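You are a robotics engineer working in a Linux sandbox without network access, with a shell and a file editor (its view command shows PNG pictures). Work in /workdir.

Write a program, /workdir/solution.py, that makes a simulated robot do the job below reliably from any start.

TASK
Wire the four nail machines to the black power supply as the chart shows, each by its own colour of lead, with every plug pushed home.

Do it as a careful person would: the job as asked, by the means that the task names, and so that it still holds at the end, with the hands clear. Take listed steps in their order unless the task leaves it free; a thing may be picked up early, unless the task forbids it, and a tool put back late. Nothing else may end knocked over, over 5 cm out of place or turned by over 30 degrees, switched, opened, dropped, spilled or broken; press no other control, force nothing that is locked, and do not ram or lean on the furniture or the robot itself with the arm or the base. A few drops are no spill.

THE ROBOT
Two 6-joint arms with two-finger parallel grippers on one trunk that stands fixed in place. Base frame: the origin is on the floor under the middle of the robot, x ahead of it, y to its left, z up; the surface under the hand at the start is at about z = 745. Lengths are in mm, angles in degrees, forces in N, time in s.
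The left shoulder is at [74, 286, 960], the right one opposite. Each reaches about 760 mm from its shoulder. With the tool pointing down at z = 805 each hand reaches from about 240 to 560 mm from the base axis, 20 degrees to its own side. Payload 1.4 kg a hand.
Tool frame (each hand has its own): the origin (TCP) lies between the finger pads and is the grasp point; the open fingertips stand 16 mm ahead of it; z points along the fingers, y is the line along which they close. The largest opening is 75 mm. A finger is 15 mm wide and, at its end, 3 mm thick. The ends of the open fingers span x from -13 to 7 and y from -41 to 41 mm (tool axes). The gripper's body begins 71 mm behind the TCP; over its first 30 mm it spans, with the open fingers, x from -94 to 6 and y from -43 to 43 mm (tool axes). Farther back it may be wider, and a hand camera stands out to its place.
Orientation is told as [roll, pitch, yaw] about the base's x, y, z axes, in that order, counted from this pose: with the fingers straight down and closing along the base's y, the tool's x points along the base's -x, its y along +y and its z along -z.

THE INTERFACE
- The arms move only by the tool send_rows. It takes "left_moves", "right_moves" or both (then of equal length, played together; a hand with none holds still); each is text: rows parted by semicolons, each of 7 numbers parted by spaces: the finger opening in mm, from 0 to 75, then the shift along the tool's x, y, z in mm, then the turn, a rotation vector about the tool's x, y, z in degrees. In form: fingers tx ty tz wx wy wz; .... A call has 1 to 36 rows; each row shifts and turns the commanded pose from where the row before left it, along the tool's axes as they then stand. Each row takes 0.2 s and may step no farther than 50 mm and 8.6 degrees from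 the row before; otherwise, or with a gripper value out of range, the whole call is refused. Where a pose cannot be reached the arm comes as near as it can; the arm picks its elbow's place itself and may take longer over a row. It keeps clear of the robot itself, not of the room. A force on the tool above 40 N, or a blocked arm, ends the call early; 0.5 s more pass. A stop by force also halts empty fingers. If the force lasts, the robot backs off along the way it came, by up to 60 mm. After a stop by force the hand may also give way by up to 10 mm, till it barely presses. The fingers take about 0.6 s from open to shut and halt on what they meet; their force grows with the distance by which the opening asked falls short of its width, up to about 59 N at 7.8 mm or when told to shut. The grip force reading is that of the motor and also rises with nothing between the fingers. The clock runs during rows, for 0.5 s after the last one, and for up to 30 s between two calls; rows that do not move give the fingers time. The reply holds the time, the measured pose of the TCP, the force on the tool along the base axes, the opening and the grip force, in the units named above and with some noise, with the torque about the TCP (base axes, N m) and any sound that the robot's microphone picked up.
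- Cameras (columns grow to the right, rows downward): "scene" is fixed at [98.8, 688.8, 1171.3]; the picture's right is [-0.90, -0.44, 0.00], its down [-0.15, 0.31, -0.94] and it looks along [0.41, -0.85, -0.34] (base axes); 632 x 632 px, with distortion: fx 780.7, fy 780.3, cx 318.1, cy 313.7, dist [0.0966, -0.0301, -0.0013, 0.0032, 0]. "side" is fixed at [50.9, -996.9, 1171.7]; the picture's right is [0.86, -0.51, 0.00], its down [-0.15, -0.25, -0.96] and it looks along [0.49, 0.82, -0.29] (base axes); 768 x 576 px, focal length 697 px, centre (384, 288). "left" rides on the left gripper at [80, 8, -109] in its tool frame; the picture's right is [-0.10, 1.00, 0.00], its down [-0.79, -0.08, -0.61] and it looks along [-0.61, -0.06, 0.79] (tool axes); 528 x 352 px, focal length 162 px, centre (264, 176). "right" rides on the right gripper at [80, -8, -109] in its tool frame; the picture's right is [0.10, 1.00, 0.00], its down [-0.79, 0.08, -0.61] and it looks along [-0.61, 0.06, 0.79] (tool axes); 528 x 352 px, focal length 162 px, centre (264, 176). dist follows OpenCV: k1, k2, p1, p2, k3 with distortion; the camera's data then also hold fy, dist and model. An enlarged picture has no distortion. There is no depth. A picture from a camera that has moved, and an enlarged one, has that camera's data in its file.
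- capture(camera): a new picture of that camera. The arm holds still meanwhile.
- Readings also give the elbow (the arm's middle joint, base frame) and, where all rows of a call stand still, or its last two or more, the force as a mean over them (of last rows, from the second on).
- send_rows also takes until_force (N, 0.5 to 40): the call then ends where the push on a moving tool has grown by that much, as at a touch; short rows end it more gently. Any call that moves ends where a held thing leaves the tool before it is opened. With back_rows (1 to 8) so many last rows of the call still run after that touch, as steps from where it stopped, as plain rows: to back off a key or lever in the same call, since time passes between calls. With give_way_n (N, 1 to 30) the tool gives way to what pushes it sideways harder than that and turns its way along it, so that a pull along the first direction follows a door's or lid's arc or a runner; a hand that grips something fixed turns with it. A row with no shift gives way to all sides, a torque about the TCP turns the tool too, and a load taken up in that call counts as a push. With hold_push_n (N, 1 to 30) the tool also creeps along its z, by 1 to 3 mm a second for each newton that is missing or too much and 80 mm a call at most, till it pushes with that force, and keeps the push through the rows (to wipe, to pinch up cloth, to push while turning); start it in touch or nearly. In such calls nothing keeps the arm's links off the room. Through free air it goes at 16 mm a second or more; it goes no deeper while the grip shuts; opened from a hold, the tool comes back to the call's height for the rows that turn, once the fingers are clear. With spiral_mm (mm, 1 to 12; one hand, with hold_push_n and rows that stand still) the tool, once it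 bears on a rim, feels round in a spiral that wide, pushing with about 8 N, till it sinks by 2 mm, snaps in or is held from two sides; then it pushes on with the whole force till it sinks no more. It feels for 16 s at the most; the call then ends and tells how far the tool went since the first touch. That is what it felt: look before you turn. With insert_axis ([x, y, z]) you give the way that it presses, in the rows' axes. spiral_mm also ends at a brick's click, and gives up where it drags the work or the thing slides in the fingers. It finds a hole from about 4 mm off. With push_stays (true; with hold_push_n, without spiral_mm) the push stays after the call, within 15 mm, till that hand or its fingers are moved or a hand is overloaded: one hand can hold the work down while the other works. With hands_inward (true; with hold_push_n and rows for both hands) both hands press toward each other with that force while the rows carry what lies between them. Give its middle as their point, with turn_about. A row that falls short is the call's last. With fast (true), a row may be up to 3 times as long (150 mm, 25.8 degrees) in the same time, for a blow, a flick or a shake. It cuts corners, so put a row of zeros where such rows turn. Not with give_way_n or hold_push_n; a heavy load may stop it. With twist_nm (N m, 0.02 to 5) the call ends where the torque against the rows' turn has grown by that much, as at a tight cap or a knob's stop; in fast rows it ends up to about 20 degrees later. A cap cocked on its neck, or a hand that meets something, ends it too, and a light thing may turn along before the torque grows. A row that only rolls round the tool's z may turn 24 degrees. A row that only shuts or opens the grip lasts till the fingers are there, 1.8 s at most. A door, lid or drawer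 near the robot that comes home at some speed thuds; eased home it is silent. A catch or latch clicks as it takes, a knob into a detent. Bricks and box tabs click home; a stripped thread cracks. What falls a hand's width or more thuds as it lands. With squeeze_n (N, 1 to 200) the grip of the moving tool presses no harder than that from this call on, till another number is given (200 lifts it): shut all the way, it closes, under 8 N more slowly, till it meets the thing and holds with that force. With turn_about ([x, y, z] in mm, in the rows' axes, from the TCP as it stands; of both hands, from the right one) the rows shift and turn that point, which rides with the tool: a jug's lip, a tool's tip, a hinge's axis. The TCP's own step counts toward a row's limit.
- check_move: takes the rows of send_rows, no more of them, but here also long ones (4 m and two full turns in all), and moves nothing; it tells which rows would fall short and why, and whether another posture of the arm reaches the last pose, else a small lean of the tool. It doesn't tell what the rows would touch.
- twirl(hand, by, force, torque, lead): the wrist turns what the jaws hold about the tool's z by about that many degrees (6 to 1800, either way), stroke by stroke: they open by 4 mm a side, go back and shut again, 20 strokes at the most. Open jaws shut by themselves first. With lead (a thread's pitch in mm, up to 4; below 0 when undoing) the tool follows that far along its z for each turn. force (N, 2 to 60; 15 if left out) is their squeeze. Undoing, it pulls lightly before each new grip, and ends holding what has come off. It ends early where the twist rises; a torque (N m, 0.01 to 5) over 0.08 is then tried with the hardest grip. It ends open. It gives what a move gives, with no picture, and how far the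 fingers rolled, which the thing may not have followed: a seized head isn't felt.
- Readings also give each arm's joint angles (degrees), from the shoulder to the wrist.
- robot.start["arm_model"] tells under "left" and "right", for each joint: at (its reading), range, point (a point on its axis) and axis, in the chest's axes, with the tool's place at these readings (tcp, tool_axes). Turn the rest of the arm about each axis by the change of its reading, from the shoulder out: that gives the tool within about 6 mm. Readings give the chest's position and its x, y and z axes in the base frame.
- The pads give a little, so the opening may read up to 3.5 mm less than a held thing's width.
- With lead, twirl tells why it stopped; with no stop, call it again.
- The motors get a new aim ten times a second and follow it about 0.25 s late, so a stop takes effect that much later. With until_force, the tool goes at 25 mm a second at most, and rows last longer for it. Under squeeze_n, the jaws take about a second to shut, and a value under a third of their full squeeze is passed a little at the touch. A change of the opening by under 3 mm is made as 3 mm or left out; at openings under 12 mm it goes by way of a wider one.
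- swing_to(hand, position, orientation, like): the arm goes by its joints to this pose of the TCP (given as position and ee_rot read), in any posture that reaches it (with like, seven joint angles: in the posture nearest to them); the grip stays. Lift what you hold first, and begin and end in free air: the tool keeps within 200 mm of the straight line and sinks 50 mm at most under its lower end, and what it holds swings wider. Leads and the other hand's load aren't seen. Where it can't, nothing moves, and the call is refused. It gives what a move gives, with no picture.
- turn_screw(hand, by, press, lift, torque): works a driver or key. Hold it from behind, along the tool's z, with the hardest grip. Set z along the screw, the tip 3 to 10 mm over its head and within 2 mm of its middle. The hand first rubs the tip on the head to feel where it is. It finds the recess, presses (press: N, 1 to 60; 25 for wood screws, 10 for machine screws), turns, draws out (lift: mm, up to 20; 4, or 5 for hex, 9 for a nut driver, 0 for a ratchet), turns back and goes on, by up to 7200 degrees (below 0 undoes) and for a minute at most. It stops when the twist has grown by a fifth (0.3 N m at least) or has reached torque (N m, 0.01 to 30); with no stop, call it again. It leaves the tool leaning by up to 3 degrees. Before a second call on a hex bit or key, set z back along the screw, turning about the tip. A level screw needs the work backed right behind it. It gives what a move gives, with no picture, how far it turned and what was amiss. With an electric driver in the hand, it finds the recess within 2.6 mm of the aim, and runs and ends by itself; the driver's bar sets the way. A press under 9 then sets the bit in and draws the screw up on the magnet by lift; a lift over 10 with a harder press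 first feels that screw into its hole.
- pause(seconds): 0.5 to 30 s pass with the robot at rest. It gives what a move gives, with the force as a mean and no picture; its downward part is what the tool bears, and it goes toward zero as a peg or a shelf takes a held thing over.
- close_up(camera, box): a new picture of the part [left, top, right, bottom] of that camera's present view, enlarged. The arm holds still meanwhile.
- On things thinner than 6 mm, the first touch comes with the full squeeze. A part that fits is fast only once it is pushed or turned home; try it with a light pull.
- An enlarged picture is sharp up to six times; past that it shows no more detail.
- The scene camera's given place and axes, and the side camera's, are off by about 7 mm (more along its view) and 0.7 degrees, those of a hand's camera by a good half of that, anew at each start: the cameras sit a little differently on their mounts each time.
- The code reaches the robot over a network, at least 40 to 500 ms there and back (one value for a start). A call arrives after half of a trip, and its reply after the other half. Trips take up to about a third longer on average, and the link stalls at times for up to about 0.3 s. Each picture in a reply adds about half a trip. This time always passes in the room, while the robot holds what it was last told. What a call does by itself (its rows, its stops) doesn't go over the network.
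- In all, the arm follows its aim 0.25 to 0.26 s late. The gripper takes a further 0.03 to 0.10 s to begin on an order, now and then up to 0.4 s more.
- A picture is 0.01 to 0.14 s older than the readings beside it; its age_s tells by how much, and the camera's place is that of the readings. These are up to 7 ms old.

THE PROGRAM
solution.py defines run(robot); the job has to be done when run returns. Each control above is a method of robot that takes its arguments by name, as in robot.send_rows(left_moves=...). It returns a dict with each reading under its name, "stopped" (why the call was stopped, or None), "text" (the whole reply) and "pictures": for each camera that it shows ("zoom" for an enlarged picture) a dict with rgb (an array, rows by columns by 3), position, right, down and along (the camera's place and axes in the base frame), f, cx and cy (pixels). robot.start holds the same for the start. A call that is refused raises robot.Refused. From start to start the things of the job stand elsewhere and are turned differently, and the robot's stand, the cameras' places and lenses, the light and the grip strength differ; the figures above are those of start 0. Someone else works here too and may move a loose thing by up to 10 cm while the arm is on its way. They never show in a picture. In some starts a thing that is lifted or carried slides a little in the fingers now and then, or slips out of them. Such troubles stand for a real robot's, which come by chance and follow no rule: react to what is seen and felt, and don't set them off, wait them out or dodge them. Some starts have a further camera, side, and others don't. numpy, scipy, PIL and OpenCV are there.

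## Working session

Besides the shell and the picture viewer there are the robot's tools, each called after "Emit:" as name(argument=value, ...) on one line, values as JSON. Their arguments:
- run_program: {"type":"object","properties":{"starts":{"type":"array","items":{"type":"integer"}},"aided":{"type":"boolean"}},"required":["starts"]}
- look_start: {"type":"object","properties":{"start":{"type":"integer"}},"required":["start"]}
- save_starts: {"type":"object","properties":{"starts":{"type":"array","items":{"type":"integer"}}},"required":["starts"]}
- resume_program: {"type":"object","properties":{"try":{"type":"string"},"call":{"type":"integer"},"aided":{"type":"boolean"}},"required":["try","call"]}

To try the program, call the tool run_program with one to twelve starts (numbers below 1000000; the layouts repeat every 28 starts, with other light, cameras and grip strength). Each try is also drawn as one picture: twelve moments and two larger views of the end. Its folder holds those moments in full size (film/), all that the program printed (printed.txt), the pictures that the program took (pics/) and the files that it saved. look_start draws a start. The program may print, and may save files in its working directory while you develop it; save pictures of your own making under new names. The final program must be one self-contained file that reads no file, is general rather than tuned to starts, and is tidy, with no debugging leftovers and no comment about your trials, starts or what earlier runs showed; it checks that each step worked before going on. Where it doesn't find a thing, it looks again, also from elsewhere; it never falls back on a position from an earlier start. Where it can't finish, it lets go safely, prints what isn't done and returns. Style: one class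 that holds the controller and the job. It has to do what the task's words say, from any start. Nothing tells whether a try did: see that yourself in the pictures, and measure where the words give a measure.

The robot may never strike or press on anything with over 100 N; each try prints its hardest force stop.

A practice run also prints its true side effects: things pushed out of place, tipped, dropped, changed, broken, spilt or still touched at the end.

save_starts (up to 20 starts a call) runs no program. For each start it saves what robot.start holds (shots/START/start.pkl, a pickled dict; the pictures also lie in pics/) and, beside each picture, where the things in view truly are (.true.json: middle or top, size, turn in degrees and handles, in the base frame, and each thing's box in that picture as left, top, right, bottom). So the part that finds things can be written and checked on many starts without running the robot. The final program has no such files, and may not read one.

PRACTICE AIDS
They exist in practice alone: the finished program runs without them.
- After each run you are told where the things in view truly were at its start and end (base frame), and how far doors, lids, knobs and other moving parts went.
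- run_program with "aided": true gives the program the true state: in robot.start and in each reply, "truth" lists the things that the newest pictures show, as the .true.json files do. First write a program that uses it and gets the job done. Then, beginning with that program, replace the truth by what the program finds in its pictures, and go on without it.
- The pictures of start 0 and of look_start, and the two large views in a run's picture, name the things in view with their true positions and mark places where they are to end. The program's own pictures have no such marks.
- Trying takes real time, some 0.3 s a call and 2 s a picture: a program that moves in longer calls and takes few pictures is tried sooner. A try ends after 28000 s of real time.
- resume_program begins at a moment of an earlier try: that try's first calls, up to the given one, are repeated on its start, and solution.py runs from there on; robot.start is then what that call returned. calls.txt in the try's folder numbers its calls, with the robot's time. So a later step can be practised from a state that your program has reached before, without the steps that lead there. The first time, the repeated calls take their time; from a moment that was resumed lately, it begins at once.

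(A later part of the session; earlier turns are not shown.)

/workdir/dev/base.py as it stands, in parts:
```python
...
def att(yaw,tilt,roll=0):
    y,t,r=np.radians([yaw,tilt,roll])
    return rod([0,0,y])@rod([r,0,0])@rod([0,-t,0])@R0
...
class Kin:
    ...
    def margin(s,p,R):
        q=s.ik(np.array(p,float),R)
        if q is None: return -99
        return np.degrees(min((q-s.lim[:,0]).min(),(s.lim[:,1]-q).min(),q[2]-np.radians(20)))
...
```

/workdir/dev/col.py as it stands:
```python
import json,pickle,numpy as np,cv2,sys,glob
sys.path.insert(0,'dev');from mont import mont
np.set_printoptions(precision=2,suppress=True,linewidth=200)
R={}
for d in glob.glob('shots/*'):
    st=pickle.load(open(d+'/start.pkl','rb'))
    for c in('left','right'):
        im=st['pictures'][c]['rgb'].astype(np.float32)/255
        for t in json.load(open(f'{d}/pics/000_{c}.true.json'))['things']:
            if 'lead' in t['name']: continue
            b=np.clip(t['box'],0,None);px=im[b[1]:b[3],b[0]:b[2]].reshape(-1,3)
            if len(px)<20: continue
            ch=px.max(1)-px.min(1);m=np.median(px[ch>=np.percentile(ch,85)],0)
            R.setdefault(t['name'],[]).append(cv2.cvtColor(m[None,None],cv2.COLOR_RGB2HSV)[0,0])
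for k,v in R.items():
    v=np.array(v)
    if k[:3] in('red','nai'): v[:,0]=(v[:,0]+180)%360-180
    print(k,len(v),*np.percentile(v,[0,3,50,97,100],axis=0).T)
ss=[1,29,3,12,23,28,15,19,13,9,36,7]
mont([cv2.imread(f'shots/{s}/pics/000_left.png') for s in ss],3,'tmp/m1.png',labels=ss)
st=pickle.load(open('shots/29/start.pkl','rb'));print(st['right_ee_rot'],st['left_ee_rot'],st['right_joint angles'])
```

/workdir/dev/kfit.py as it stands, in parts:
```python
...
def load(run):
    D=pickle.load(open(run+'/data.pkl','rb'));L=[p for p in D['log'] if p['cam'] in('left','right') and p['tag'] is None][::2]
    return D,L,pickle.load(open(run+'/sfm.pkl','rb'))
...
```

View /workdir/tmp/m1.png

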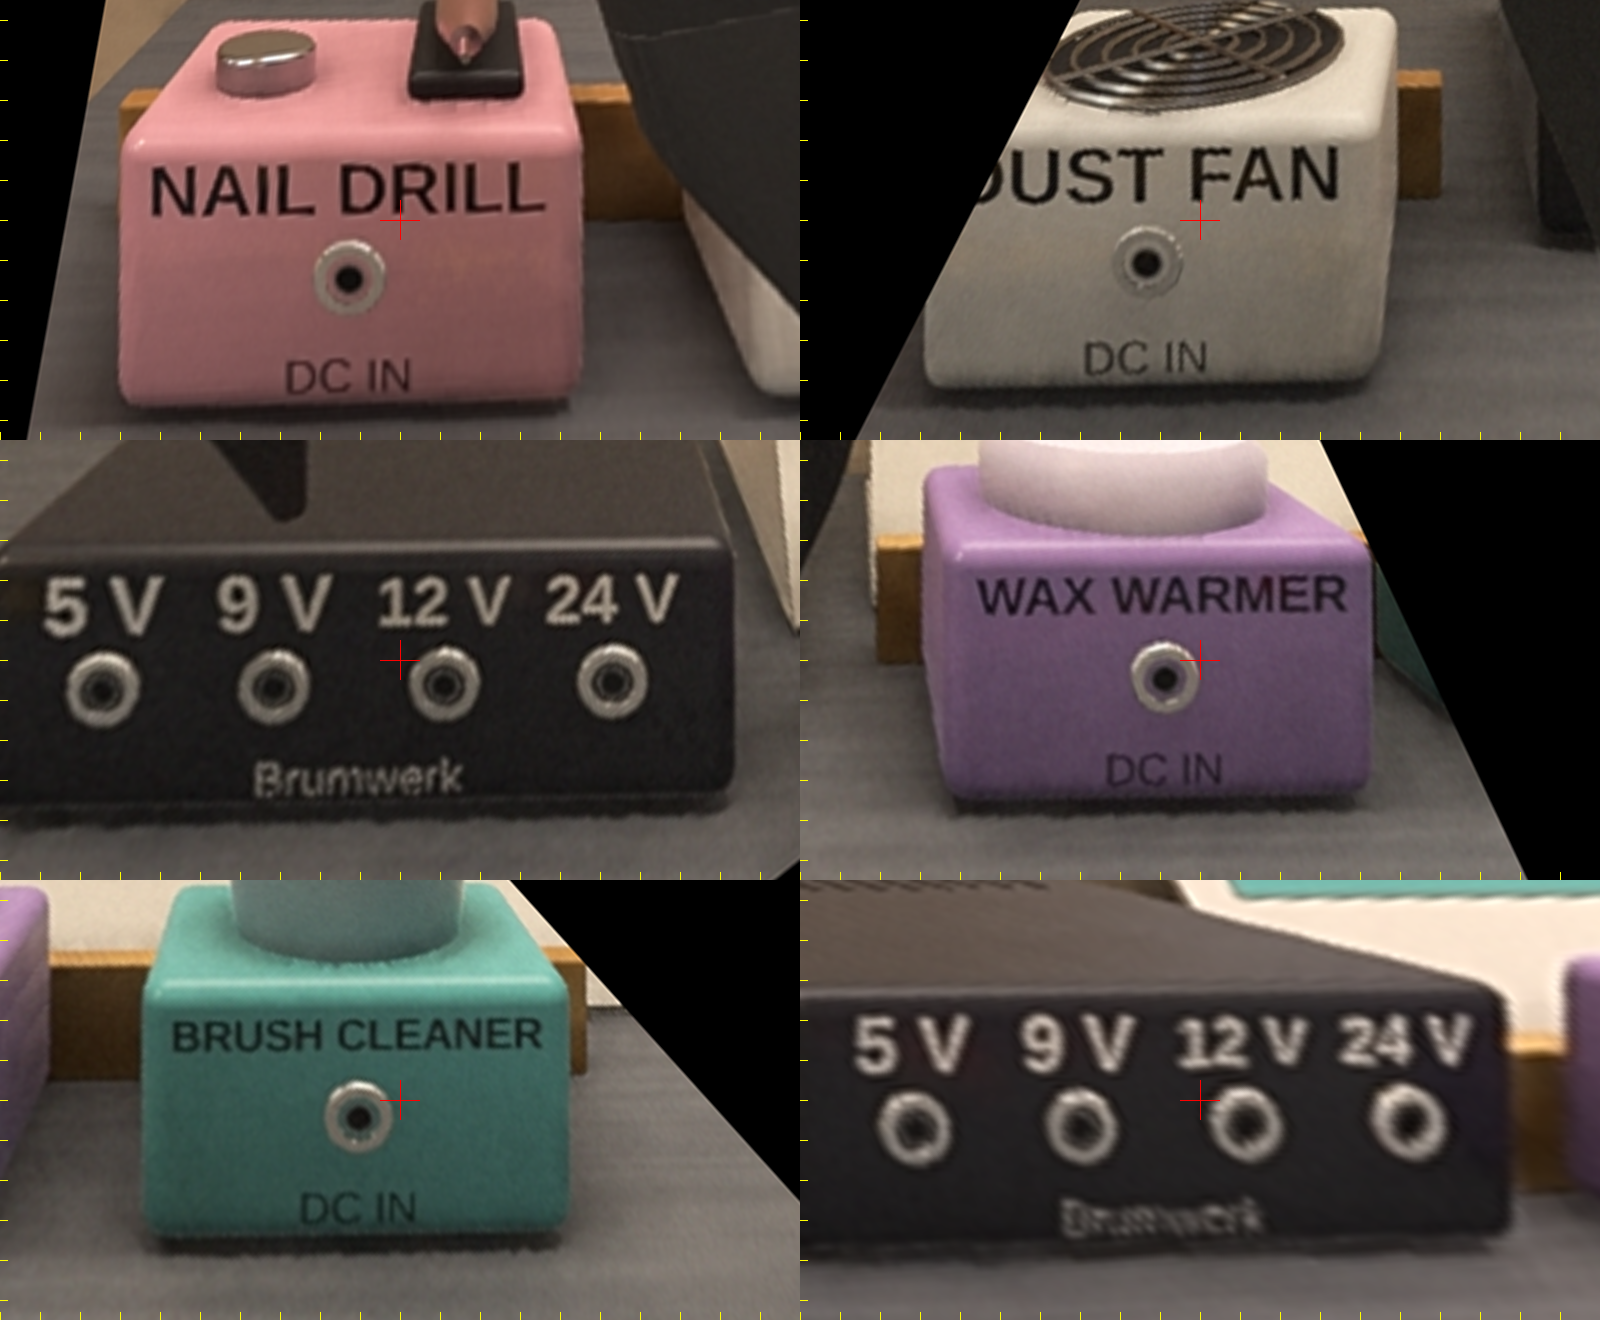

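```bash
cd /workdir; sed -i "s/if 'lead' in t\['name'\]: continue/if 'lead' in t['name'] or 'box' not in t: continue/; s/,3,'tmp\/m1.png',labels=ss/,4,'tmp\/m1.png',400,labels=ss/" dev/col.py; python3 dev/col.py
cat > dev/reach.py <<'E'
import sys,pickle;sys.path.insert(0,'dev');from base import *
st=pickle.load(open('shots/0/start.pkl','rb'));K={a:Kin(st,a) for a in('left','right')}
for name,(x,y,yaw) in {'0':(555,254,2),'1':(212,722,47),'2':(484,325,2),'10':(554,396,2),'19':(484,395,2),'27':(555,183,2)}.items():
    n=np.array([np.cos(np.radians(yaw)),np.sin(np.radians(yaw)),0]);u=np.cross(n,[0,0,1]);o=np.array([x,y,780.])-45*n;out=[]
    for nm,a,b in(('drill',0,0),('fan',150,0),('5',282,60),('9',324,60),('12',366,60),('24',408,60),('wax',540,0),('brush',690,0)):
        s=nm+':'
        for arm,sg in(('left',-1),('right',1)):
            for roll in(0,10,20,30,40,50):
                if K[arm].margin(o+a*u+(b-18)*n,att(yaw,35,sg*roll))>3: s+=f'{arm[0]}{roll}';break
        out.append(s)
    print(name,*out)
for tilt in(35,0):
  print('left arm, yaw range at bench, tilt',tilt)
  for x in(480,420,360,300,250):
    s=''
    for y in(400,200,100,0,-100,-200):
        ok=[w for w in range(-180,180,10) if K['left'].margin([x,y,757],att(w,tilt))>3]
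        s+=f'  y{y}:{ok[0]}..{ok[-1]}({len(ok)})' if ok else '  -'
    print(x,s)
E
python3 dev/reach.py
```

```text
red plug 152 [-6.99 -5.19 -1.34  1.23  1.95] [0.55 0.58 0.66 0.72 0.74] [0.55 0.61 0.78 0.95 0.98]
green plug 158 [ 99.02 111.92 119.26 130.04 134.59] [0.42 0.43 0.5  0.55 0.59] [0.36 0.42 0.61 0.81 0.98]
yellow plug 156 [40.77 43.56 48.28 55.42 58.92] [0.57 0.6  0.69 0.76 0.78] [0.71 0.76 0.94 1.   1.  ]
blue plug 157 [221.9  222.39 224.3  226.98 227.87] [0.43 0.51 0.6  0.68 0.71] [0.53 0.55 0.68 0.9  0.95]
dust fan 73 [  6.92   9.52  31.87  57.6  183.33] [0.02 0.06 0.19 0.35 0.47] [0.39 0.41 0.63 0.93 0.97]
wax warmer 79 [251.   259.66 285.79 324.14 357.78] [0.13 0.14 0.23 0.3  0.31] [0.38 0.53 0.71 0.84 0.91]
nail drill 75 [-31.76 -16.76   3.2   26.84  27.83] [0.18 0.23 0.31 0.86 0.87] [0.22 0.31 0.76 0.93 0.98]
brush cleaner 71 [126.32 162.62 174.29 188.85 259.62] [0.16 0.27 0.35 0.42 0.45] [0.23 0.48 0.69 0.95 0.99]
power supply 4 [26.25 26.36 28.1  34.9  35.51] [0.18 0.18 0.22 0.3  0.31] [0.25 0.25 0.36 0.6  0.62]
[-0.4, 1.3, 0.4] [-0.5, 0.0, -0.2] [0.2, 27.1, 0.0, 93.2, 61.0, 90.4, -0.2]
0 drill:l0r40 fan:l0r0 5:l0r0 9:l10r0 12:l20r0 24:l30r0 wax:r0 brush:r0
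1 drill:l0 fan:l0 5:l0 9:l0 12:l0 24:l0 wax:l0 brush:l10
2 drill:l0r50 fan:l0r10 5:l0r0 9:l0r0 12:l0r0 24:l0r0 wax:l20r0 brush:r0
10 drill:l0 fan:l0r40 5:l0r20 9:l0r10 12:l0r0 24:l0r0 wax:l20r0 brush:r0
19 drill:l0 fan:l0r20 5:l0r0 9:l0r0 12:l0r0 24:l0r0 wax:l0r0 brush:l40r0
27 drill:l0r20 fan:l0r0 5:l20r0 9:l30r0 12:l40r0 24:r0 wax:r0 brush:r0
left arm, yaw range at bench, tilt 35
480   y400:-90..110(21)  y200:-110..90(21)  y100:-120..70(20)  y0:-120..50(18)  y-100:-100..10(12)  -
420   y400:-80..110(20)  y200:-110..80(20)  y100:-130..70(21)  y0:-140..60(21)  y-100:-130..30(17)  y-200:-90..-20(8)
360   y400:-80..110(20)  y200:-110..80(20)  y100:-130..60(20)  y0:-140..50(20)  y-100:-150..40(20)  y-200:-110..0(12)
300   y400:-70..120(20)  y200:-120..70(20)  y100:-140..60(21)  y0:-150..50(21)  y-100:-160..40(21)  y-200:-130..10(15)
250   y400:-60..120(16)  y200:-120..60(17)  y100:-140..50(20)  y0:-150..40(20)  y-100:-160..30(20)  y-200:-150..10(17)
left arm, yaw range at bench, tilt 0
480   y400:-100..130(24)  y200:-130..100(24)  y100:-140..90(24)  y0:-150..80(10)  -  -
420   y400:-100..130(24)  y200:-130..100(24)  y100:-140..90(24)  y0:-150..80(24)  y-100:-160..70(4)  -
360   y400:-100..140(25)  y200:-140..100(25)  y100:-150..80(24)  y0:-160..70(24)  y-100:-170..60(16)  -
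300   y400:-100..140(25)  y200:-140..100(25)  y100:-160..80(25)  y0:-170..60(24)  y-100:-170..60(24)  -
250   y400:-90..150(25)  y200:-150..90(25)  y100:-160..70(24)  y0:-170..60(24)  y-100:-180..50(24)  y-200:-180..50(5)
```

```bash
cd /workdir; mkdir -p src; cat > src/00_head.py <<'E'
"""Wire the four nail machines to the power supply as the chart shows.

Lengths are in mm and poses are 4x4 matrices. The job is worked out in the bench
frame: the base frame, levelled and shifted so that the bench top is z = 0.
"""
from itertools import combinations, permutations, product
from types import SimpleNamespace as Record

import cv2
import numpy as np
from scipy import ndimage
from scipy.optimize import least_squares
from scipy.spatial.transform import Rotation

UP = np.array([0.0, 0.0, 1.0])
TOOL_DOWN = np.diag([-1.0, 1.0, -1.0])
JOINTS = [0, 1, 3, 4, 5, 6]  # the readings that belong to real joints
BENCH_GUESS = 745.0

# Paints: hue, its tolerance, least and greatest saturation.
LEADS = {"red": (358, 13, 0.5, 1.0), "green": (122, 28, 0.33, 1.0),
         "yellow": (47, 13, 0.52, 1.0), "blue": (223, 16, 0.42, 1.0)}
MACHINES = {"nail drill": (352, 20, 0.17, 0.5), "wax warmer": (282, 32, 0.15, 0.6),
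            "brush cleaner": (172, 24, 0.2, 0.75)}
WHITE_MACHINE = "dust fan"

# A plug is measured from its shoulder, where the metal barrel leaves the body.
PLUG_RADIUS = 6.0
BARREL = 11.0
BODY = ((0.0, 6.0), (-26.0, 6.0))  # (place along the axis, radius)
RELIEF = ((-26.0, 4.0), (-37.0, 3.0))
SOCKET_HEIGHT = 34.0
SOCKET_RADII = (3.2, 5.4, 8.8, 11.5)  # hole, gap, metal ring, surrounding face

TILT = 35.0  # lean of the hand that keeps its body off the machines
GRIP_BACK = 22.0  # from the TCP forward to the shoulder of a held plug
FINGER_TIP = np.array([[6.0, 0.0, 16.0], [-7.0, 0.0, 16.0]])


def unit(v):
    return v / np.linalg.norm(v, axis=-1, keepdims=True)


def turn(vector):
    return cv2.Rodrigues(np.asarray(vector, float))[0]


def turn_of(matrix):
    return Rotation.from_matrix(matrix).as_rotvec()


def pose(rotation, position):
    result = np.eye(4)
    result[:3, :3], result[:3, 3] = rotation, position
    return result


def inverse(frame):
    return pose(frame[:3, :3].T, -frame[:3, :3].T @ frame[:3, 3])


def apply(frame, points):
    return points @ frame[:3, :3].T + frame[:3, 3]


def shifted(frame, shift):
    return pose(frame[:3, :3], frame[:3, 3] + shift)


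def heading(yaw):
    return np.array([np.cos(np.radians(yaw)), np.sin(np.radians(yaw)), 0.0])


def yaw_of(vector):
    return np.degrees(np.arctan2(vector[1], vector[0]))


def wrap(angle):
    return (angle + 180) % 360 - 180


def attitude(yaw, tilt, roll=0.0):
    """Tool axes that face yaw, the fingers leaning forward by tilt and sideways by roll."""
    yaw, tilt, roll = np.radians([yaw, tilt, roll])
    return turn([0, 0, yaw]) @ turn([roll, 0, 0]) @ turn([0, -tilt, 0]) @ TOOL_DOWN


def difference(goal, frame):
    """The shift and the rotation vector that lead from frame to goal."""
    return goal[:3, 3] - frame[:3, 3], turn_of(goal[:3, :3] @ frame[:3, :3].T)


def line(start, goal, step, angle=7.0):
    """Evenly spaced poses after start, up to goal."""
    shift, spin = difference(goal, start)
    count = int(np.ceil(max(1, np.linalg.norm(shift) / step, np.degrees(np.linalg.norm(spin)) / angle)))
    return [pose(turn(spin * k) @ start[:3, :3], start[:3, 3] + shift * k)
            for k in np.arange(1, count + 1) / count]


def project(view, points):
    """Pixel (column, row) of points; what lies behind the camera falls far outside."""
    local = (points - view.camera[:3, 3]) @ view.camera[:3, :3]
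    return local[..., :2] / np.maximum(local[..., 2:], 1.0) * view.f + view.centre


def sight(view, pixels):
    """Directions of pixels in the camera's own axes."""
    flat = (np.asarray(pixels, float) - view.centre) / view.f
    return unit(np.concatenate([flat, np.ones_like(flat[..., :1])], axis=-1))


def sample(image, pixels):
    return cv2.remap(image, pixels.astype(np.float32), None, cv2.INTER_LINEAR)


def in_sight(view, pixels):
    """Which pixels lie in the picture and clear of the camera's own gripper."""
    x, y = np.moveaxis((pixels - view.centre) / view.f, -1, 0)
    hand = (y > -0.22) & (np.abs(x) < np.minimum(0.65 * (y + 0.3), 0.6) + view.opening / 280)
    return ~hand & (pixels >= 0).all(-1) & (pixels <= np.array(view.rgb.shape[1::-1]) - 1).all(-1)


def grid(origin, across, down, columns, rows):
    """Points of a plane, laid out like a picture."""
    return origin + np.multiply.outer(rows, down)[:, None] + np.multiply.outer(columns, across)[None]


def meeting(origins, directions):
    """The point nearest to some rays."""
    normal = np.eye(3) - directions[:, :, None] * directions[:, None, :]
    return np.linalg.lstsq(normal.sum(0), np.einsum("nij,nj->i", normal, origins), rcond=None)[0]


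def painted(rgb, paint):
    """Where a picture shows a paint."""
    hue, tolerance, least, greatest = paint
    h, s, v = np.moveaxis(cv2.cvtColor(rgb.astype(np.float32) / 255, cv2.COLOR_RGB2HSV), -1, 0)
    return (np.abs(wrap(h - hue)) < tolerance) & (s >= least) & (s <= greatest) & (s * v > 0.06)


def strength(rgb, paint):
    """How much of a paint each pixel holds; grey, white and black hold none."""
    h, s, v = np.moveaxis(cv2.cvtColor(rgb.astype(np.float32) / 255, cv2.COLOR_RGB2HSV), -1, 0)
    return s * v * np.exp(-0.5 * (wrap(h - paint[0]) / paint[1]) ** 2) * np.minimum(1, s / paint[2])


def summit(values, index):
    """The place of a sampled peak, to a fraction of a sample."""
    if not 0 < index < len(values) - 1:
        return float(index)
    before, top, after = values[index - 1:index + 2]
    return index + 0.5 * (after - before) / max(2 * top - before - after, 1e-9)


def likeness(a, b):
    """Normalised correlation."""
    a, b = a - a.mean(), b - b.mean()
    return float((a * b).sum() / (np.sqrt((a * a).sum() * (b * b).sum()) + 1e-9))


E
cat > src/10_arm.py <<'E'
class Wirer:
    """The controller of both arms and the wiring job."""

    # What an arm's readings miss: six joint zeros, the camera's shift and turn on its mount,
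    # the sag of the shoulder and of two wrist joints per mm of lever, and the first joint's play.
    ERROR_MEAN = np.r_[np.zeros(12), 1.8e-5, 9e-5, 14e-5, 0.002]
    ERROR_SPREAD = np.r_[0.02, 0.012, 0.012, [0.05] * 3, 3, 3, 6, [0.005] * 3, 0.6e-5, 3e-5, 5e-5, 0.0006]

    def __init__(self, robot):
        self.robot = robot
        self.level = pose(np.eye(3), -BENCH_GUESS * UP)
        self.arms = [self.make_arm("left", 1), self.make_arm("right", -1)]
        self.views, self.matches = [], []
        self.sockets, self.blocks, self.plugs = {}, [], []
        self.row = None
        self.take(robot.start)
        for arm in self.arms:
            arm.aim = arm.read

    # ---- arm model

    def make_arm(self, name, side):
        start = self.robot.start
        model = start["arm_model"][name]
        chest = pose(np.array(start["chest axes"]).T, start["chest position"])
        tool = pose(turn(turn_of(np.array(model["tool_axes"]).T)), model["tcp"])
        angles = np.radians(model["at"])[JOINTS]
        picture = start["pictures"][name]
        return Record(
            name=name, side=side, rest=angles, rest_tool=chest @ tool, angles=angles,
            limits=np.radians(model["range"])[JOINTS],
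            points=apply(chest, np.array(model["point"])[JOINTS]),
            axes=unit(np.array(model["axis"])[JOINTS] @ chest[:3, :3].T),
            mount=inverse(self.reading(start, name)) @ self.camera_of(picture),
            f=picture["f"], size=np.array(picture["rgb"].shape[1::-1]), gains=np.ones(3),
            error=self.ERROR_MEAN.copy(), play=0.0, opening=start[name + "_gripper_width"], held=None)

    @staticmethod
    def reading(reply, name):
        rotation = Rotation.from_euler("xyz", reply[name + "_ee_rot"], degrees=True).as_matrix()
        return pose(rotation @ TOOL_DOWN, reply[name + "_position"])

    @staticmethod
    def camera_of(picture):
        axes = np.c_[picture["right"], picture["down"], picture["along"]]
        return pose(turn(turn_of(axes)), picture["position"])

    @staticmethod
    def chain(arm, angles):
        """The tool's pose and each joint's point and axis at these angles (base frame)."""
        rotation, shift = np.eye(3), np.zeros(3)
        points, axes = np.empty((6, 3)), np.empty((6, 3))
        for k in range(6):
            points[k], axes[k] = rotation @ arm.points[k] + shift, rotation @ arm.axes[k]
            rotation = rotation @ turn(arm.axes[k] * (angles[k] - arm.rest[k]))
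            shift = points[k] - rotation @ arm.points[k]
        return pose(rotation, shift) @ arm.rest_tool, points, axes

    def solve(self, arm, goal):
        """True joint angles for a pose of the tool, or None where it is too far."""
        goal = inverse(self.level) @ goal
        bearing = yaw_of(apply(goal, np.array([-44.0, 0, -166])) - arm.points[0])
        sense = np.sign(arm.axes[0, 2])
        angles = np.radians([sense * bearing, 45, 80, 40, 90, sense * wrap(bearing - yaw_of(-goal[:3, 0]))])
        for _ in range(16):
            tool, points, axes = self.chain(arm, angles)
            shift, spin = difference(goal, tool)
            miss = np.r_[shift, 200 * spin]
            if np.abs(miss).max() < 0.2:
                return angles
            slope = np.vstack([np.cross(axes, tool[:3, 3] - points).T, 200 * axes.T])
            step = np.linalg.solve(slope.T @ slope + 25 * np.eye(6), slope.T @ miss)
            angles = angles + step * min(1.0, 0.6 / np.abs(step).max())
        return None

    def reach(self, arm, goal):
        """Degrees that the tightest joint has left at a pose; negative where it is out of reach."""
        angles = self.solve(arm, goal)
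        if angles is None:
            return -90.0
        room = np.minimum(angles - arm.limits[:, 0], arm.limits[:, 1] - angles) - np.abs(arm.error[:6])
        return min(np.degrees(room).min(), np.degrees(angles[2]) - 28)

    def correction(self, arm, angles, play, error):
        """The motion from where the motors read the hand to where it truly is (base frame)."""
        tool, points, axes = self.chain(arm, angles)
        lever = np.sum(np.cross(points[5] + 25 * tool[:3, 2] - points, -UP) * axes, axis=1)
        true = angles + error[:6]
        true[[1, 3, 4]] += error[12:15] * lever[[1, 3, 4]]
        true[0] += error[15] * play
        return self.chain(arm, true)[0] @ inverse(tool)

    def tool(self, arm):
        return self.level @ self.correction(arm, arm.angles, arm.play, arm.error) @ arm.read

    def as_read(self, arm, goal):
        """What the motors have to read for the tool to be truly at goal."""
        angles = self.solve(arm, goal)
        angles = arm.angles if angles is None else angles - arm.error[:6]
        return inverse(self.level @ self.correction(arm, angles, arm.play, arm.error)) @ goal

    def take(self, reply):
        """Keep the readings of a reply."""
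        for arm in self.arms:
            angles = np.radians(reply[arm.name + "_joint angles"])[JOINTS]
            arm.play = np.clip(arm.play - (angles[0] - arm.angles[0]) / self.ERROR_MEAN[15], -1, 1)
            arm.angles, arm.read = angles, self.reading(reply, arm.name)
            arm.width = reply[arm.name + "_gripper_width"]
            arm.force = np.array(reply[arm.name + "_contact_force"])

    def other(self, arm):
        return self.arms[arm is self.arms[0]]

    # ---- motion

    def send(self, arm, aims, **options):
        """Lead the commanded pose through some aims; False if the robot stopped early."""
        for first in range(0, len(aims), 36):
            rows = []
            for aim in aims[first:first + 36]:
                step = inverse(arm.aim) @ aim
                numbers = [arm.opening, *step[:3, 3], *np.degrees(turn_of(step[:3, :3]))]
                rows.append(" ".join(f"{number:.3f}" for number in numbers))
                arm.aim = aim
            reply = self.robot.send_rows(**{arm.name + "_moves": "; ".join(rows)}, **options)
            self.take(reply)
            if reply["stopped"]:
                arm.aim = arm.read
                return False
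        return True

    def move(self, arm, goals, step=30.0, **options):
        """Go along straight lines through poses of the tool."""
        aims = [arm.aim]
        for goal in goals:
            aims += line(aims[-1], self.as_read(arm, goal), step, 8.0)
        return self.send(arm, aims[1:] + aims[-1:], **options)

    def nudge(self, arm, shift, spin=np.zeros(3), step=5.0, **options):
        """Shift and turn the commanded pose from where it is."""
        back = self.level[:3, :3].T
        aim = pose(turn(back @ spin) @ arm.aim[:3, :3], arm.aim[:3, 3] + back @ shift)
        return self.send(arm, line(arm.aim, aim, step), **options)

    def settle(self, arm, goal, within, tries=4):
        """Work off what the soft joints leave between the tool and goal."""
        for _ in range(tries):
            shift, spin = difference(goal, self.tool(arm))
            if np.linalg.norm(shift) < within:
                return
            self.nudge(arm, 0.8 * shift, 0.8 * spin)

    def grip(self, arm, opening, rows=1):
        arm.opening = opening
        self.send(arm, [arm.aim] * rows)

E
cat > src/20_survey.py <<'E'
    # ---- pictures and self-calibration

    def look(self, arm, at=None, zoom=1.0):
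        """A picture of the hand's camera, enlarged about a point if one is given."""
        view = Record(arm=arm, angles=arm.angles, play=arm.play, opening=arm.width, read=arm.read @ arm.mount,
                      f=arm.f, centre=arm.size / 2, keys=None)
        if at is None:
            reply = self.robot.capture(camera=arm.name)
        else:
            self.locate(view)
            half = arm.size / zoom / 2
            middle = np.clip(project(view, at), half, arm.size - half)
            box = [int(round(edge)) for edge in np.r_[middle - half, middle + half]]
            reply = self.robot.close_up(camera=arm.name, box=box)
        picture = reply["pictures"][arm.name if at is None else "zoom"]
        view.rgb = np.clip(picture["rgb"] * arm.gains, 0, 255).astype(np.uint8)
        view.f, view.centre = picture["f"], np.array([picture["cx"], picture["cy"]]) - 0.5
        view.read = self.camera_of(picture)
        self.locate(view)
        return view

    def locate(self, view):
        """Work out where the tool and the camera truly were for a view."""
        arm, error = view.arm, view.arm.error
        view.tool = self.level @ self.correction(arm, view.angles, view.play, error) @ view.read @ inverse(arm.mount)
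        view.camera = view.tool @ pose(turn(error[9:12]) @ arm.mount[:3, :3], arm.mount[:3, 3] + error[6:9])

    def remember(self, view):
        """Add a view to the survey and match its features with those of the earlier ones."""
        rows, columns = np.indices(view.rgb.shape[:2])
        mask = in_sight(view, np.dstack([columns, rows])).astype(np.uint8)
        sift = cv2.SIFT_create(nfeatures=700, contrastThreshold=0.015)
        spots, keys = sift.detectAndCompute(cv2.cvtColor(view.rgb, cv2.COLOR_RGB2GRAY), mask)
        if len(spots) >= 20:
            view.keys = np.sqrt(keys / keys.sum(1, keepdims=True))
            view.rays = sight(view, np.array([spot.pt for spot in spots]) - 0.25)
            for index, earlier in enumerate(self.views):
                if earlier.keys is not None and np.linalg.norm((earlier.read - view.read)[:3, 3]) > 40:
                    pairs = self.match(view, earlier)
                    if len(pairs):
                        self.matches.append((len(self.views), index, pairs))
        self.views.append(view)

    @staticmethod
    def match(first, second):
        """Pairs of rays along which two views see the same things."""
        alike = first.keys @ second.keys.T
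        best = alike.argmax(1)
        runner_up, winner = (1 - np.partition(alike, -2, axis=1)[:, -2:]).T
        keep = (winner < 0.64 * runner_up) & (alike.argmax(0)[best] == np.arange(len(best)))
        if keep.sum() < 20:
            return []
        a, b = first.rays[keep], second.rays[best[keep]]
        _, fits = cv2.findEssentialMat(a[:, :2] / a[:, 2:], b[:, :2] / b[:, 2:], np.eye(3),
                                       cv2.USAC_DEFAULT, 0.99, 0.004)
        if fits is None or np.count_nonzero(fits) < 16:
            return []
        pairs = np.stack([a, b], axis=1)[fits.ravel() > 0]
        return pairs[::1 + len(pairs) // 50]

    def calibrate(self):
        """Choose both arms' errors so that matched rays meet; False if they still miss."""
        if len(self.matches) < 10:
            return False
        first, second = (np.concatenate([[m[k]] * len(m[2]) for m in self.matches]) for k in (0, 1))
        rays = np.concatenate([m[2] for m in self.matches])

        def misses(guess, scale):
            for arm, part in zip(self.arms, guess.reshape(2, -1)):
                arm.error = self.ERROR_MEAN + part * self.ERROR_SPREAD
            for view in self.views:
                self.locate(view)
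            cameras = np.array([view.camera for view in self.views])
            a = np.einsum("nij,nj->ni", cameras[first, :3, :3], rays[:, 0])
            b = np.einsum("nij,nj->ni", cameras[second, :3, :3], rays[:, 1])
            base = unit(cameras[first, :3, 3] - cameras[second, :3, 3])
            spread = np.sqrt(2.001 - np.sum(a * base, 1) ** 2 - np.sum(b * base, 1) ** 2)
            angle = np.sum(np.cross(a, b) * base, 1) / spread
            return np.r_[0.5 * np.sign(angle) * np.sqrt(np.log1p((angle / scale) ** 2)), guess]

        guess = np.concatenate([(arm.error - self.ERROR_MEAN) / self.ERROR_SPREAD for arm in self.arms])
        for scale in (0.03, 0.003):
            guess = least_squares(misses, guess, args=(scale,), method="lm", ftol=1e-3, max_nfev=500).x
        return np.median(np.abs(misses(guess, 0.003))) < 0.4

    # ---- the station

    def overview(self):
        """Look over the bench from high up, in many postures of each arm."""
        postures = [(300, 330, 230, 0, 5, 0), (330, 380, 200, 40, 25, -15), (370, 300, 180, -55, 30, 10),
                    (380, 180, 170, 30, 35, 15), (340, 130, 170, -90, 20, -15), (390, 130, 170, -10, 0, 0),
                    (330, 200, 180, -20, 25, -28), (350, 280, 170, -10, 30, 28), (380, 330, 170, -5, 0, 0)]
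        for arm in self.arms:
            arm.opening = 0
            self.move(arm, [pose(attitude(0, 5), [300, 330 * arm.side, 230])])
        for arm in self.arms:
            for x, y, z, yaw, tilt, roll in postures:
                goal = pose(attitude(yaw * arm.side, tilt, roll * arm.side), [x, y * arm.side, z])
                if self.reach(arm, goal) > 0:
                    self.move(arm, [goal])
                    self.remember(self.look(arm))

    def balance(self):
        """Take each camera's colour cast out, by the grey of the bench."""
        points = grid(np.zeros(3), heading(0), heading(90), np.arange(320, 480, 8), np.arange(-300, 500, 8))
        for arm in self.arms:
            views = [view for view in self.views if view.arm is arm]
            seen = np.concatenate([sample(v.rgb, project(v, points))[in_sight(v, project(v, points))] for v in views])
            seen = seen[(seen.max(1) > 50) & (seen.min(1) > 0.7 * seen.max(1))]
            gains = 1 / np.median(seen / seen.mean(1, keepdims=True), axis=0)
            arm.gains = arm.gains * gains
            for view in views:
                view.rgb = np.clip(view.rgb * gains, 0, 255).astype(np.uint8)

    def find_row(self):
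        """The line of the machines' fronts, roughly, from where all views agree on their colours."""
        points = grid(40 * UP, heading(0), heading(90), np.arange(0, 900, 6), np.arange(-900, 900, 6))
        seen, votes = 3, 0
        for view in self.views:
            pixels = project(view, points)
            flat, clear = sample(view.rgb, pixels), in_sight(view, pixels)
            seen = seen + clear
            votes = votes + np.array([painted(flat, paint) & clear for paint in MACHINES.values()])
        shares = ndimage.uniform_filter(votes / seen, (1, 13, 13)).reshape(len(MACHINES), -1)
        if shares.max(1).min() < 0.2:
            return None
        places = points.reshape(-1, 3)[shares.argmax(1)] * [1, 1, 0]
        middle = places.mean(0)
        ahead = np.cross(np.linalg.svd(places - middle)[2][0], UP)
        ahead *= np.sign(ahead @ middle)
        right = np.cross(ahead, UP)
        spread = (places - middle) @ right
        return Record(middle=middle + right * (spread.max() + spread.min()) / 2 - 50 * ahead,
                      ahead=ahead, right=right, half=np.ptp(spread) / 2)

    def sweep(self, distance, height):
        """Look at the fronts from close by, all along the row."""
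        row = self.row
        for arm in self.arms:
            self.park(self.other(arm))
            for k, along in enumerate(np.linspace(-row.half - 20, row.half + 20, 10) * arm.side):
                spot = row.middle + along * row.right
                for back in (distance, distance + 50):
                    goal = pose(attitude(yaw_of(row.ahead) + 22 * (-1) ** k * arm.side, TILT),
                                spot - back * row.ahead + height * UP)
                    if goal[1, 3] * arm.side > -130 and self.reach(arm, goal) > 3:
                        self.move(arm, [goal])
                        self.remember(self.look(arm))
                        self.remember(self.look(arm, spot + 20 * row.ahead + SOCKET_HEIGHT * UP, 2.2))
                        break

    def park(self, arm):
        self.move(arm, [pose(attitude(0, 5), [260, 400 * arm.side, 230])])

    @staticmethod
    def ringness(patch, scale):
        """How well the rings of a socket explain a face (scale: pixels a mm) about each pixel."""
        reach = np.arange(-int(12 * scale), int(12 * scale) + 1) / scale
        radius = np.hypot(*np.meshgrid(reach, reach))
        discs = [np.clip((edge - radius) * scale + 0.5, 0, 1) for edge in SOCKET_RADII]
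        zones = np.diff([0 * radius] + discs, axis=0)
        grey = patch.astype(float).mean(2)
        means = np.array([cv2.filter2D(grey, -1, zone / zone.sum()) for zone in zones])
        shares = zones.sum((1, 2)) / zones.sum()
        mean = np.tensordot(shares, means, 1)
        variance = cv2.filter2D(grey ** 2, -1, discs[-1] / discs[-1].sum()) - mean ** 2
        return (np.tensordot(shares, means ** 2, 1) - mean ** 2) / (variance + 10) * (means[2] > 1.3 * means[0])

    def rings(self, view, origin, axis, width, height, scale):
        """Socket-like spots about origin on the upright plane across axis, best first: (score, point)."""
        right = np.cross(axis, UP)
        columns, rows = (np.arange(-half - 12, half + 12.01, 1 / scale) for half in (width, height))
        pixels = project(view, grid(origin, right, -UP, columns, rows))
        score = self.ringness(sample(view.rgb, pixels), scale)
        edge = int(12 * scale)
        peaks = (score == ndimage.maximum_filter(score, int(8 * scale))) & (score > 0.4)
        found = [(score[i, j], origin + right * (columns[0] + summit(score[i], j) / scale)
                  - UP * (rows[0] + summit(score[:, j], i) / scale))
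                 for i, j in np.argwhere(peaks[edge:-edge, edge:-edge]) + edge]
        return sorted(found, key=lambda spot: -spot[0])

    def find_sockets(self):
        """Places where the rays to socket-like spots in several views meet."""
        row, origins, rays = self.row, [], []
        for view in self.views:
            eye, spots = view.camera[:3, 3], []
            for depth in (-30, 5, 40, 80, 120):
                foot = row.middle + row.right * ((eye - row.middle) @ row.right) + depth * row.ahead
                spots += self.rings(view, foot + SOCKET_HEIGHT * UP, row.ahead, 220, 30, 1.0)
            own = []
            for score, point in sorted(spots, key=lambda spot: -spot[0]):
                if score > 0.55 and all(np.linalg.norm(unit(point - eye) - ray) > 0.02 for ray in own):
                    own.append(unit(point - eye))
            origins += [eye] * len(own)
            rays += own
        origins, rays, guesses = np.array(origins), np.array(rays), []
        for pair in map(list, combinations(range(len(rays)), 2)):
            if rays[pair[0]] @ rays[pair[1]] < 0.98:
                point = meeting(origins[pair], rays[pair])
                if abs(point[2] - SOCKET_HEIGHT) < 25 and abs((point - row.middle) @ row.ahead) < 150:
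                    guesses.append(np.linalg.norm(np.cross(point - origins, rays), axis=1) < 1.8)
        guesses, places = np.array(guesses), []
        while len(guesses) and guesses.sum(1).max() >= 3:
            best = guesses[guesses.sum(1).argmax()].copy()
            places.append(meeting(origins[best], rays[best]))
            guesses &= np.linalg.norm(np.cross(places[-1] - origins, rays), axis=1) > 5
        return places

E
cat > src/90_end.py <<'E'

def run(robot):
    Wirer(robot).work()
E
cat > dev/rec.py <<'E'


import pickle as _pk, time as _tm, traceback as _tb
np.set_printoptions(precision=2, suppress=True, linewidth=200)
_LOG = []
def log(*a): _LOG.append(' '.join(str(x) for x in a))
class Rec:
    def __init__(s, robot):
        s.r = robot; s.start = robot.start; s.Refused = robot.Refused; s.calls = []; s.last = robot.start
    def __getattr__(s, name):
        def f(**k):
            r = getattr(s.r, name)(**k)
            c = dict(r); c['pictures'] = {n: {a: (cv2.imencode('.png', b)[1] if a == 'rgb' else b) for a, b in p.items()} for n, p in r['pictures'].items()}
            s.calls.append((name, k, c)); s.last = r
            if r['stopped']: log('  STOP', len(s.calls), r['stopped'])
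            return r
        return f
def run(robot):
    r = Rec(robot)
    try: main(r)
    except Exception: print(_tb.format_exc()[-1200:])
    _pk.dump((robot.start, r.calls), open('rec.pkl', 'wb'))
    open('log.txt', 'w').write('\n'.join(_LOG) + '\n')
E
cat > dev/replay.py <<'E'
import pickle,cv2,glob,sys,numpy as np,time
sys.path.insert(0,'/workdir/dev');from mont import mont
np.set_printoptions(precision=2,suppress=True,linewidth=200)
exec(compile(''.join(open(f).read() for f in sorted(glob.glob('/workdir/src/*.py'))),'/workdir/tmp/all.py','exec'))
open('/workdir/tmp/all.py','w').write(''.join(open(f).read() for f in sorted(glob.glob('/workdir/src/*.py'))))
class End(Exception): pass
class Replay:
    class Refused(Exception): pass
    def __init__(s,run): s.start,s.calls=pickle.load(open(run+'/rec.pkl','rb'));s.i=0
    def __getattr__(s,name):
        if name.startswith('__'): raise AttributeError(name)
        def f(**k):
            if s.i>=len(s.calls): raise End()
            n,kk,r=s.calls[s.i];s.i+=1
            if n!=name: raise End(f'{s.i}: {n} != {name}')
            r=dict(r);r['pictures']={n:{a:(cv2.imdecode(b,1) if a=='rgb' else b) for a,b in p.items()} for n,p in r['pictures'].items()}
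            s.last=r;return r
        return f
E
cat > dev/x.py <<'E'
def main(r):
    w = Wirer(r); t = _tm.process_time()
    w.overview(); log('overview', _tm.process_time() - t)
    log(w.calibrate(), _tm.process_time() - t, len(w.matches))
    for a in w.arms: log(np.degrees(a.error[:6]), a.error[6:9], (a.error - w.ERROR_MEAN)[9:] / w.ERROR_SPREAD[9:])
    w.balance(); w.row = w.find_row(); log(w.row, [a.gains for a in w.arms])
    w.sweep(60, 125)
    log(w.calibrate(), _tm.process_time() - t, len(w.matches), len(w.views))
    for a in w.arms: log(np.degrees(a.error[:6]), a.error[6:9], (a.error - w.ERROR_MEAN)[9:] / w.ERROR_SPREAD[9:])
    log(np.array(sorted(w.find_sockets(), key=lambda p: -p[1])), _tm.process_time() - t)
E
cat > build.sh <<'E'
#!/bin/bash
cd /workdir; if [ -z "$1" ]; then cat src/*.py > solution.py; else cat src/*.py dev/rec.py dev/$1.py > solution.py; fi; python3 -m py_compile solution.py
E
chmod +x build.sh; ./build.sh x
```

```text
(no output)
```

Emit:
run_program(starts=[0,1,4])

```text
start 0: the program ran to its end; ended at 118 s after 76 calls; force stops 0; side effects: none; picture: runs/005_start0/film.png
truly, at the start (base frame, mm): red lead middle [439.0, -313.0, 747.0]; red plug middle [430.0, -143.0, 751.0], turned 176.0 degrees; red plug middle [474.0, -147.0, 751.0], turned 0.0 degrees; green lead middle [340.0, 187.0, 747.0]; green plug middle [332.0, 17.0, 751.0], turned 155.0 degrees; green plug middle [377.0, 21.0, 751.0], turned -179.0 degrees; yellow lead middle [377.0, 120.0, 748.0]; yellow plug middle [357.0, -49.0, 751.0], turned 2.0 degrees; yellow plug middle [402.0, -48.0, 751.0], turned 3.0 degrees; blue lead middle [325.0, -359.0, 747.0]; blue plug middle [343.0, -190.0, 751.0], turned -13.0 degrees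; blue plug middle [387.0, -201.0, 751.0], turned -13.0 degrees; wax warmer middle [573.0, -286.0, 796.0], turned -88.0 degrees; dust fan middle [560.0, 104.0, 779.0], turned -88.0 degrees; brush cleaner middle [579.0, -436.0, 797.0], turned -88.0 degrees; nail drill middle [555.0, 254.0, 791.0], turned -88.0 degrees
truly, at the end (base frame, mm): red lead middle [439.0, -313.0, 747.0]; red plug middle [430.0, -143.0, 751.0], turned 176.0 degrees; red plug middle [474.0, -147.0, 751.0], turned 0.0 degrees; green lead middle [340.0, 187.0, 747.0]; green plug middle [332.0, 17.0, 751.0], turned 155.0 degrees; green plug middle [377.0, 21.0, 751.0], turned -179.0 degrees; yellow lead middle [377.0, 120.0, 748.0]; yellow plug middle [357.0, -49.0, 751.0], turned 2.0 degrees; yellow plug middle [402.0, -48.0, 751.0], turned 3.0 degrees; blue lead middle [325.0, -359.0, 747.0]; blue plug middle [343.0, -190.0, 751.0], turned -13.0 degrees; blue plug middle [387.0, -201.0, 751.0], turned -13.0 degrees; dust fan middle [560.0, 104.0, 779.0], turned -88.0 degrees; nail drill middle [555.0, 254.0, 791.0], turned -88.0 degrees; power supply middle [691.0, -86.0, 779.0], turned -88.0 degrees; wax warmer middle [573.0, -286.0, 796.0], turned -88.0 degrees

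start 1: the program ran to its end; ended at 87 s after 64 calls; force stops 0; side effects: none; picture: runs/005_start1/film.png
truly, at the start (base frame, mm): red lead middle [465.0, 220.0, 749.0]; red plug middle [383.0, 375.0, 751.0], turned -159.0 degrees; red plug middle [428.0, 380.0, 751.0], turned 128.0 degrees; green lead middle [122.0, 564.0, 747.0]; green plug middle [209.0, 417.0, 751.0], turned 178.0 degrees; green plug middle [244.0, 445.0, 751.0], turned -142.0 degrees; yellow lead middle [209.0, 603.0, 747.0]; yellow plug middle [302.0, 461.0, 751.0], turned 45.0 degrees; yellow plug middle [336.0, 491.0, 751.0], turned -146.0 degrees; blue lead middle [490.0, 137.0, 747.0]; blue plug middle [390.0, 277.0, 751.0], turned -159.0 degrees; blue plug middle [432.0, 289.0, 751.0], turned 10.0 degrees; dust fan middle [322.0, 619.0, 779.0], turned -43.0 degrees; power supply middle [550.0, 578.0, 779.0], turned -43.0 degrees; wax warmer middle [607.0, 353.0, 796.0], turned -43.0 degrees; nail drill middle [212.0, 722.0, 791.0], turned -43.0 degrees
truly, at the end (base frame, mm): red lead middle [465.0, 220.0, 749.0]; red plug middle [383.0, 375.0, 751.0], turned -159.0 degrees; red plug middle [428.0, 380.0, 751.0], turned 128.0 degrees; green lead middle [122.0, 564.0, 747.0]; green plug middle [209.0, 417.0, 751.0], turned 178.0 degrees; green plug middle [244.0, 445.0, 751.0], turned -142.0 degrees; yellow lead middle [209.0, 603.0, 747.0]; yellow plug middle [302.0, 461.0, 751.0], turned 45.0 degrees; yellow plug middle [336.0, 491.0, 751.0], turned -146.0 degrees; blue lead middle [490.0, 137.0, 747.0]; blue plug middle [390.0, 277.0, 751.0], turned -159.0 degrees; blue plug middle [432.0, 289.0, 751.0], turned 10.0 degrees; dust fan middle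 [322.0, 619.0, 779.0], turned -43.0 degrees; nail drill middle [212.0, 722.0, 791.0], turned -43.0 degrees; power supply middle [550.0, 578.0, 779.0], turned -43.0 degrees; wax warmer middle [607.0, 353.0, 796.0], turned -43.0 degrees

start 4: the program ran to its end; ended at 119 s after 79 calls; force stops 0; side effects: none; picture: runs/005_start4/film.png
truly, at the start (base frame, mm): red lead middle [379.0, -214.0, 747.0]; red plug middle [423.0, -48.0, 751.0], turned 159.0 degrees; red plug middle [463.0, -68.0, 751.0], turned -7.0 degrees; green lead middle [298.0, 158.0, 746.0]; green plug middle [335.0, -8.0, 751.0], turned -160.0 degrees; green plug middle [377.0, 8.0, 751.0], turned -160.0 degrees; yellow lead middle [414.0, 284.0, 747.0]; yellow plug middle [418.0, 114.0, 751.0], turned 14.0 degrees; yellow plug middle [462.0, 121.0, 751.0], turned -178.0 degrees; blue lead middle [325.0, -304.0, 748.0]; blue plug middle [352.0, -136.0, 751.0], turned -17.0 degrees; blue plug middle [396.0, -150.0, 751.0], turned -19.0 degrees; wax warmer middle [573.0, -215.0, 796.0], turned -88.0 degrees; dust fan middle [560.0, 175.0, 779.0], turned -88.0 degrees; brush cleaner middle [579.0, -365.0, 797.0], turned -88.0 degrees; nail drill middle [554.0, 325.0, 791.0], turned -88.0 degrees
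truly, at the end (base frame, mm): red lead middle [379.0, -214.0, 747.0]; red plug middle [423.0, -48.0, 751.0], turned 159.0 degrees; red plug middle [463.0, -68.0, 751.0], turned -7.0 degrees; green lead middle [298.0, 158.0, 746.0]; green plug middle [335.0, -8.0, 751.0], turned -160.0 degrees; green plug middle [377.0, 8.0, 751.0], turned -160.0 degrees; yellow lead middle [414.0, 284.0, 747.0]; yellow plug middle [418.0, 114.0, 751.0], turned 14.0 degrees; yellow plug middle [462.0, 121.0, 751.0], turned -178.0 degrees; blue lead middle [325.0, -304.0, 748.0]; blue plug middle [352.0, -136.0, 751.0], turned -17.0 degrees; blue plug middle [396.0, -150.0, 751.0], turned -19.0 degrees; dust fan middle [560.0, 175.0, 779.0], turned -88.0 degrees; nail drill middle [554.0, 325.0, 791.0], turned -88.0 degrees; power supply middle [691.0, -15.0, 779.0], turned -88.0 degrees; wax warmer middle [573.0, -215.0, 796.0], turned -88.0 degrees
```

```bash
cd /workdir; cat runs/005_start*/log.txt
```

```text
overview 4.239680349
True 6.579928969 35
[ 0.59  0.08 -0.2   2.4   2.64  2.02] [-1.52  2.97  8.93] [-0.37 -0.16 -0.28 -0.17 -0.08 -0.04 -0.04]
[ 0.03  0.04  0.02  1.9   0.37 -2.22] [-0.12  1.46 -3.81] [-0.36 -0.6  -0.16 -0.1  -0.12 -0.2   0.18]
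namespace(middle=array([551.31, -87.56,   0.  ]), ahead=array([ 0.96,  0.29, -0.  ]), right=array([ 0.29, -0.96,  0.  ]), half=np.float64(325.7428932554011)) [array([0.95, 1.01, 1.04]), array([0.98, 1.01, 1.02])]
True 18.625926032 187 42
[ 0.65  0.02 -0.    2.31  2.4   1.97] [-0.44  5.31  9.21] [-0.82 -0.84 -0.43  0.05 -0.02 -0.08 -0.33]
[ 0.19  0.3  -0.28  2.13  0.33 -2.2 ] [ 0.32  2.29 -4.4 ] [-0.04 -0.85 -0.18 -0.34 -0.56 -0.22  0.61]
[[ 497.1   254.93   31.34]
 [ 504.9   103.75   29.11]
 [ 570.53  -27.74   29.35]
 [ 572.32  -69.74   29.15]
 [ 571.57 -112.67   31.02]
 [ 573.48 -154.71   30.75]] 22.236129529
overview 3.662230125
True 5.868679745 61
[-2.56  0.27 -0.    0.06 -2.82  0.69] [-2.64  2.53  3.52] [-0.03  0.82 -0.21  0.23 -0.06 -0.27 -0.73]
[ 1.42  0.06 -0.31 -3.26 -0.06 -0.11] [0.67 1.99 5.71] [-0.12  0.7  -0.15 -0.2  -1.16  0.23 -0.47]
namespace(middle=array([420.03, 429.51,   0.  ]), ahead=array([ 0.63,  0.78, -0.  ]), right=array([ 0.78, -0.63,  0.  ]), half=np.float64(328.88760867008796)) [array([1.  , 1.  , 1.01]), array([1., 1., 1.])]
True 12.617266577 142 34
[-2.42  0.31  0.03  0.23 -2.85  0.71] [-4.02  2.47  3.65] [-0.04  0.48 -0.21  0.06 -0.55 -0.22  0.3 ]
[ 1.31  0.13 -0.35 -3.19 -0.04 -0.1 ] [0.65 1.96 5.22] [-0.1   0.81 -0.15 -0.23 -1.45  0.38 -0.42]
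[[167.01 689.66  32.97]
 [279.93 590.16  30.67]
 [419.14 547.47  29.07]
 [450.51 519.36  28.79]
 [482.1  491.48  28.31]
 [513.9  463.8   27.68]
 [572.44 330.97  27.1 ]] 15.386084461
overview 4.224221936999999
True 6.485863795 37
[-1.54  0.34  0.46  3.71 -0.94 -0.9 ] [ 2.19  4.27 -9.37] [-0.77  0.12 -0.27 -0.36  0.08  0.39 -0.53]
[ 1.97  0.39 -0.33 -0.25  0.61 -3.31] [-0.46  1.43  5.13] [ 0.38  0.91 -0.21  0.41 -0.18 -0.42  0.24]
namespace(middle=array([488.21, -18.78,   0.  ]), ahead=array([ 1.  ,  0.07, -0.  ]), right=array([ 0.07, -1.  ,  0.  ]), half=np.float64(358.01188234881414)) [array([0.93, 1.02, 1.06]), array([0.93, 1.  , 1.07])]
True 20.967551499 265 44
[-1.79  0.41  0.85  3.15 -0.98 -1.06] [ 4.06  4.68 -5.47] [-0.7   0.15 -0.26  0.98 -0.51  0.46 -1.69]
[ 2.07  0.56  0.56 -1.11  0.65 -3.27] [-1.03  1.72  4.97] [ 0.41  1.11 -0.21  0.37 -0.93 -0.11  0.33]
[[ 486.17  333.51   23.65]
 [ 495.58  184.19   23.3 ]
 [ 564.92   56.78   22.8 ]
 [ 568.13   15.04   22.78]
 [ 570.93  -26.84   22.9 ]
 [ 573.79  -68.66   23.07]
 [ 523.2  -204.48   24.1 ]
 [ 531.93 -353.36   25.43]] 24.494002273
```

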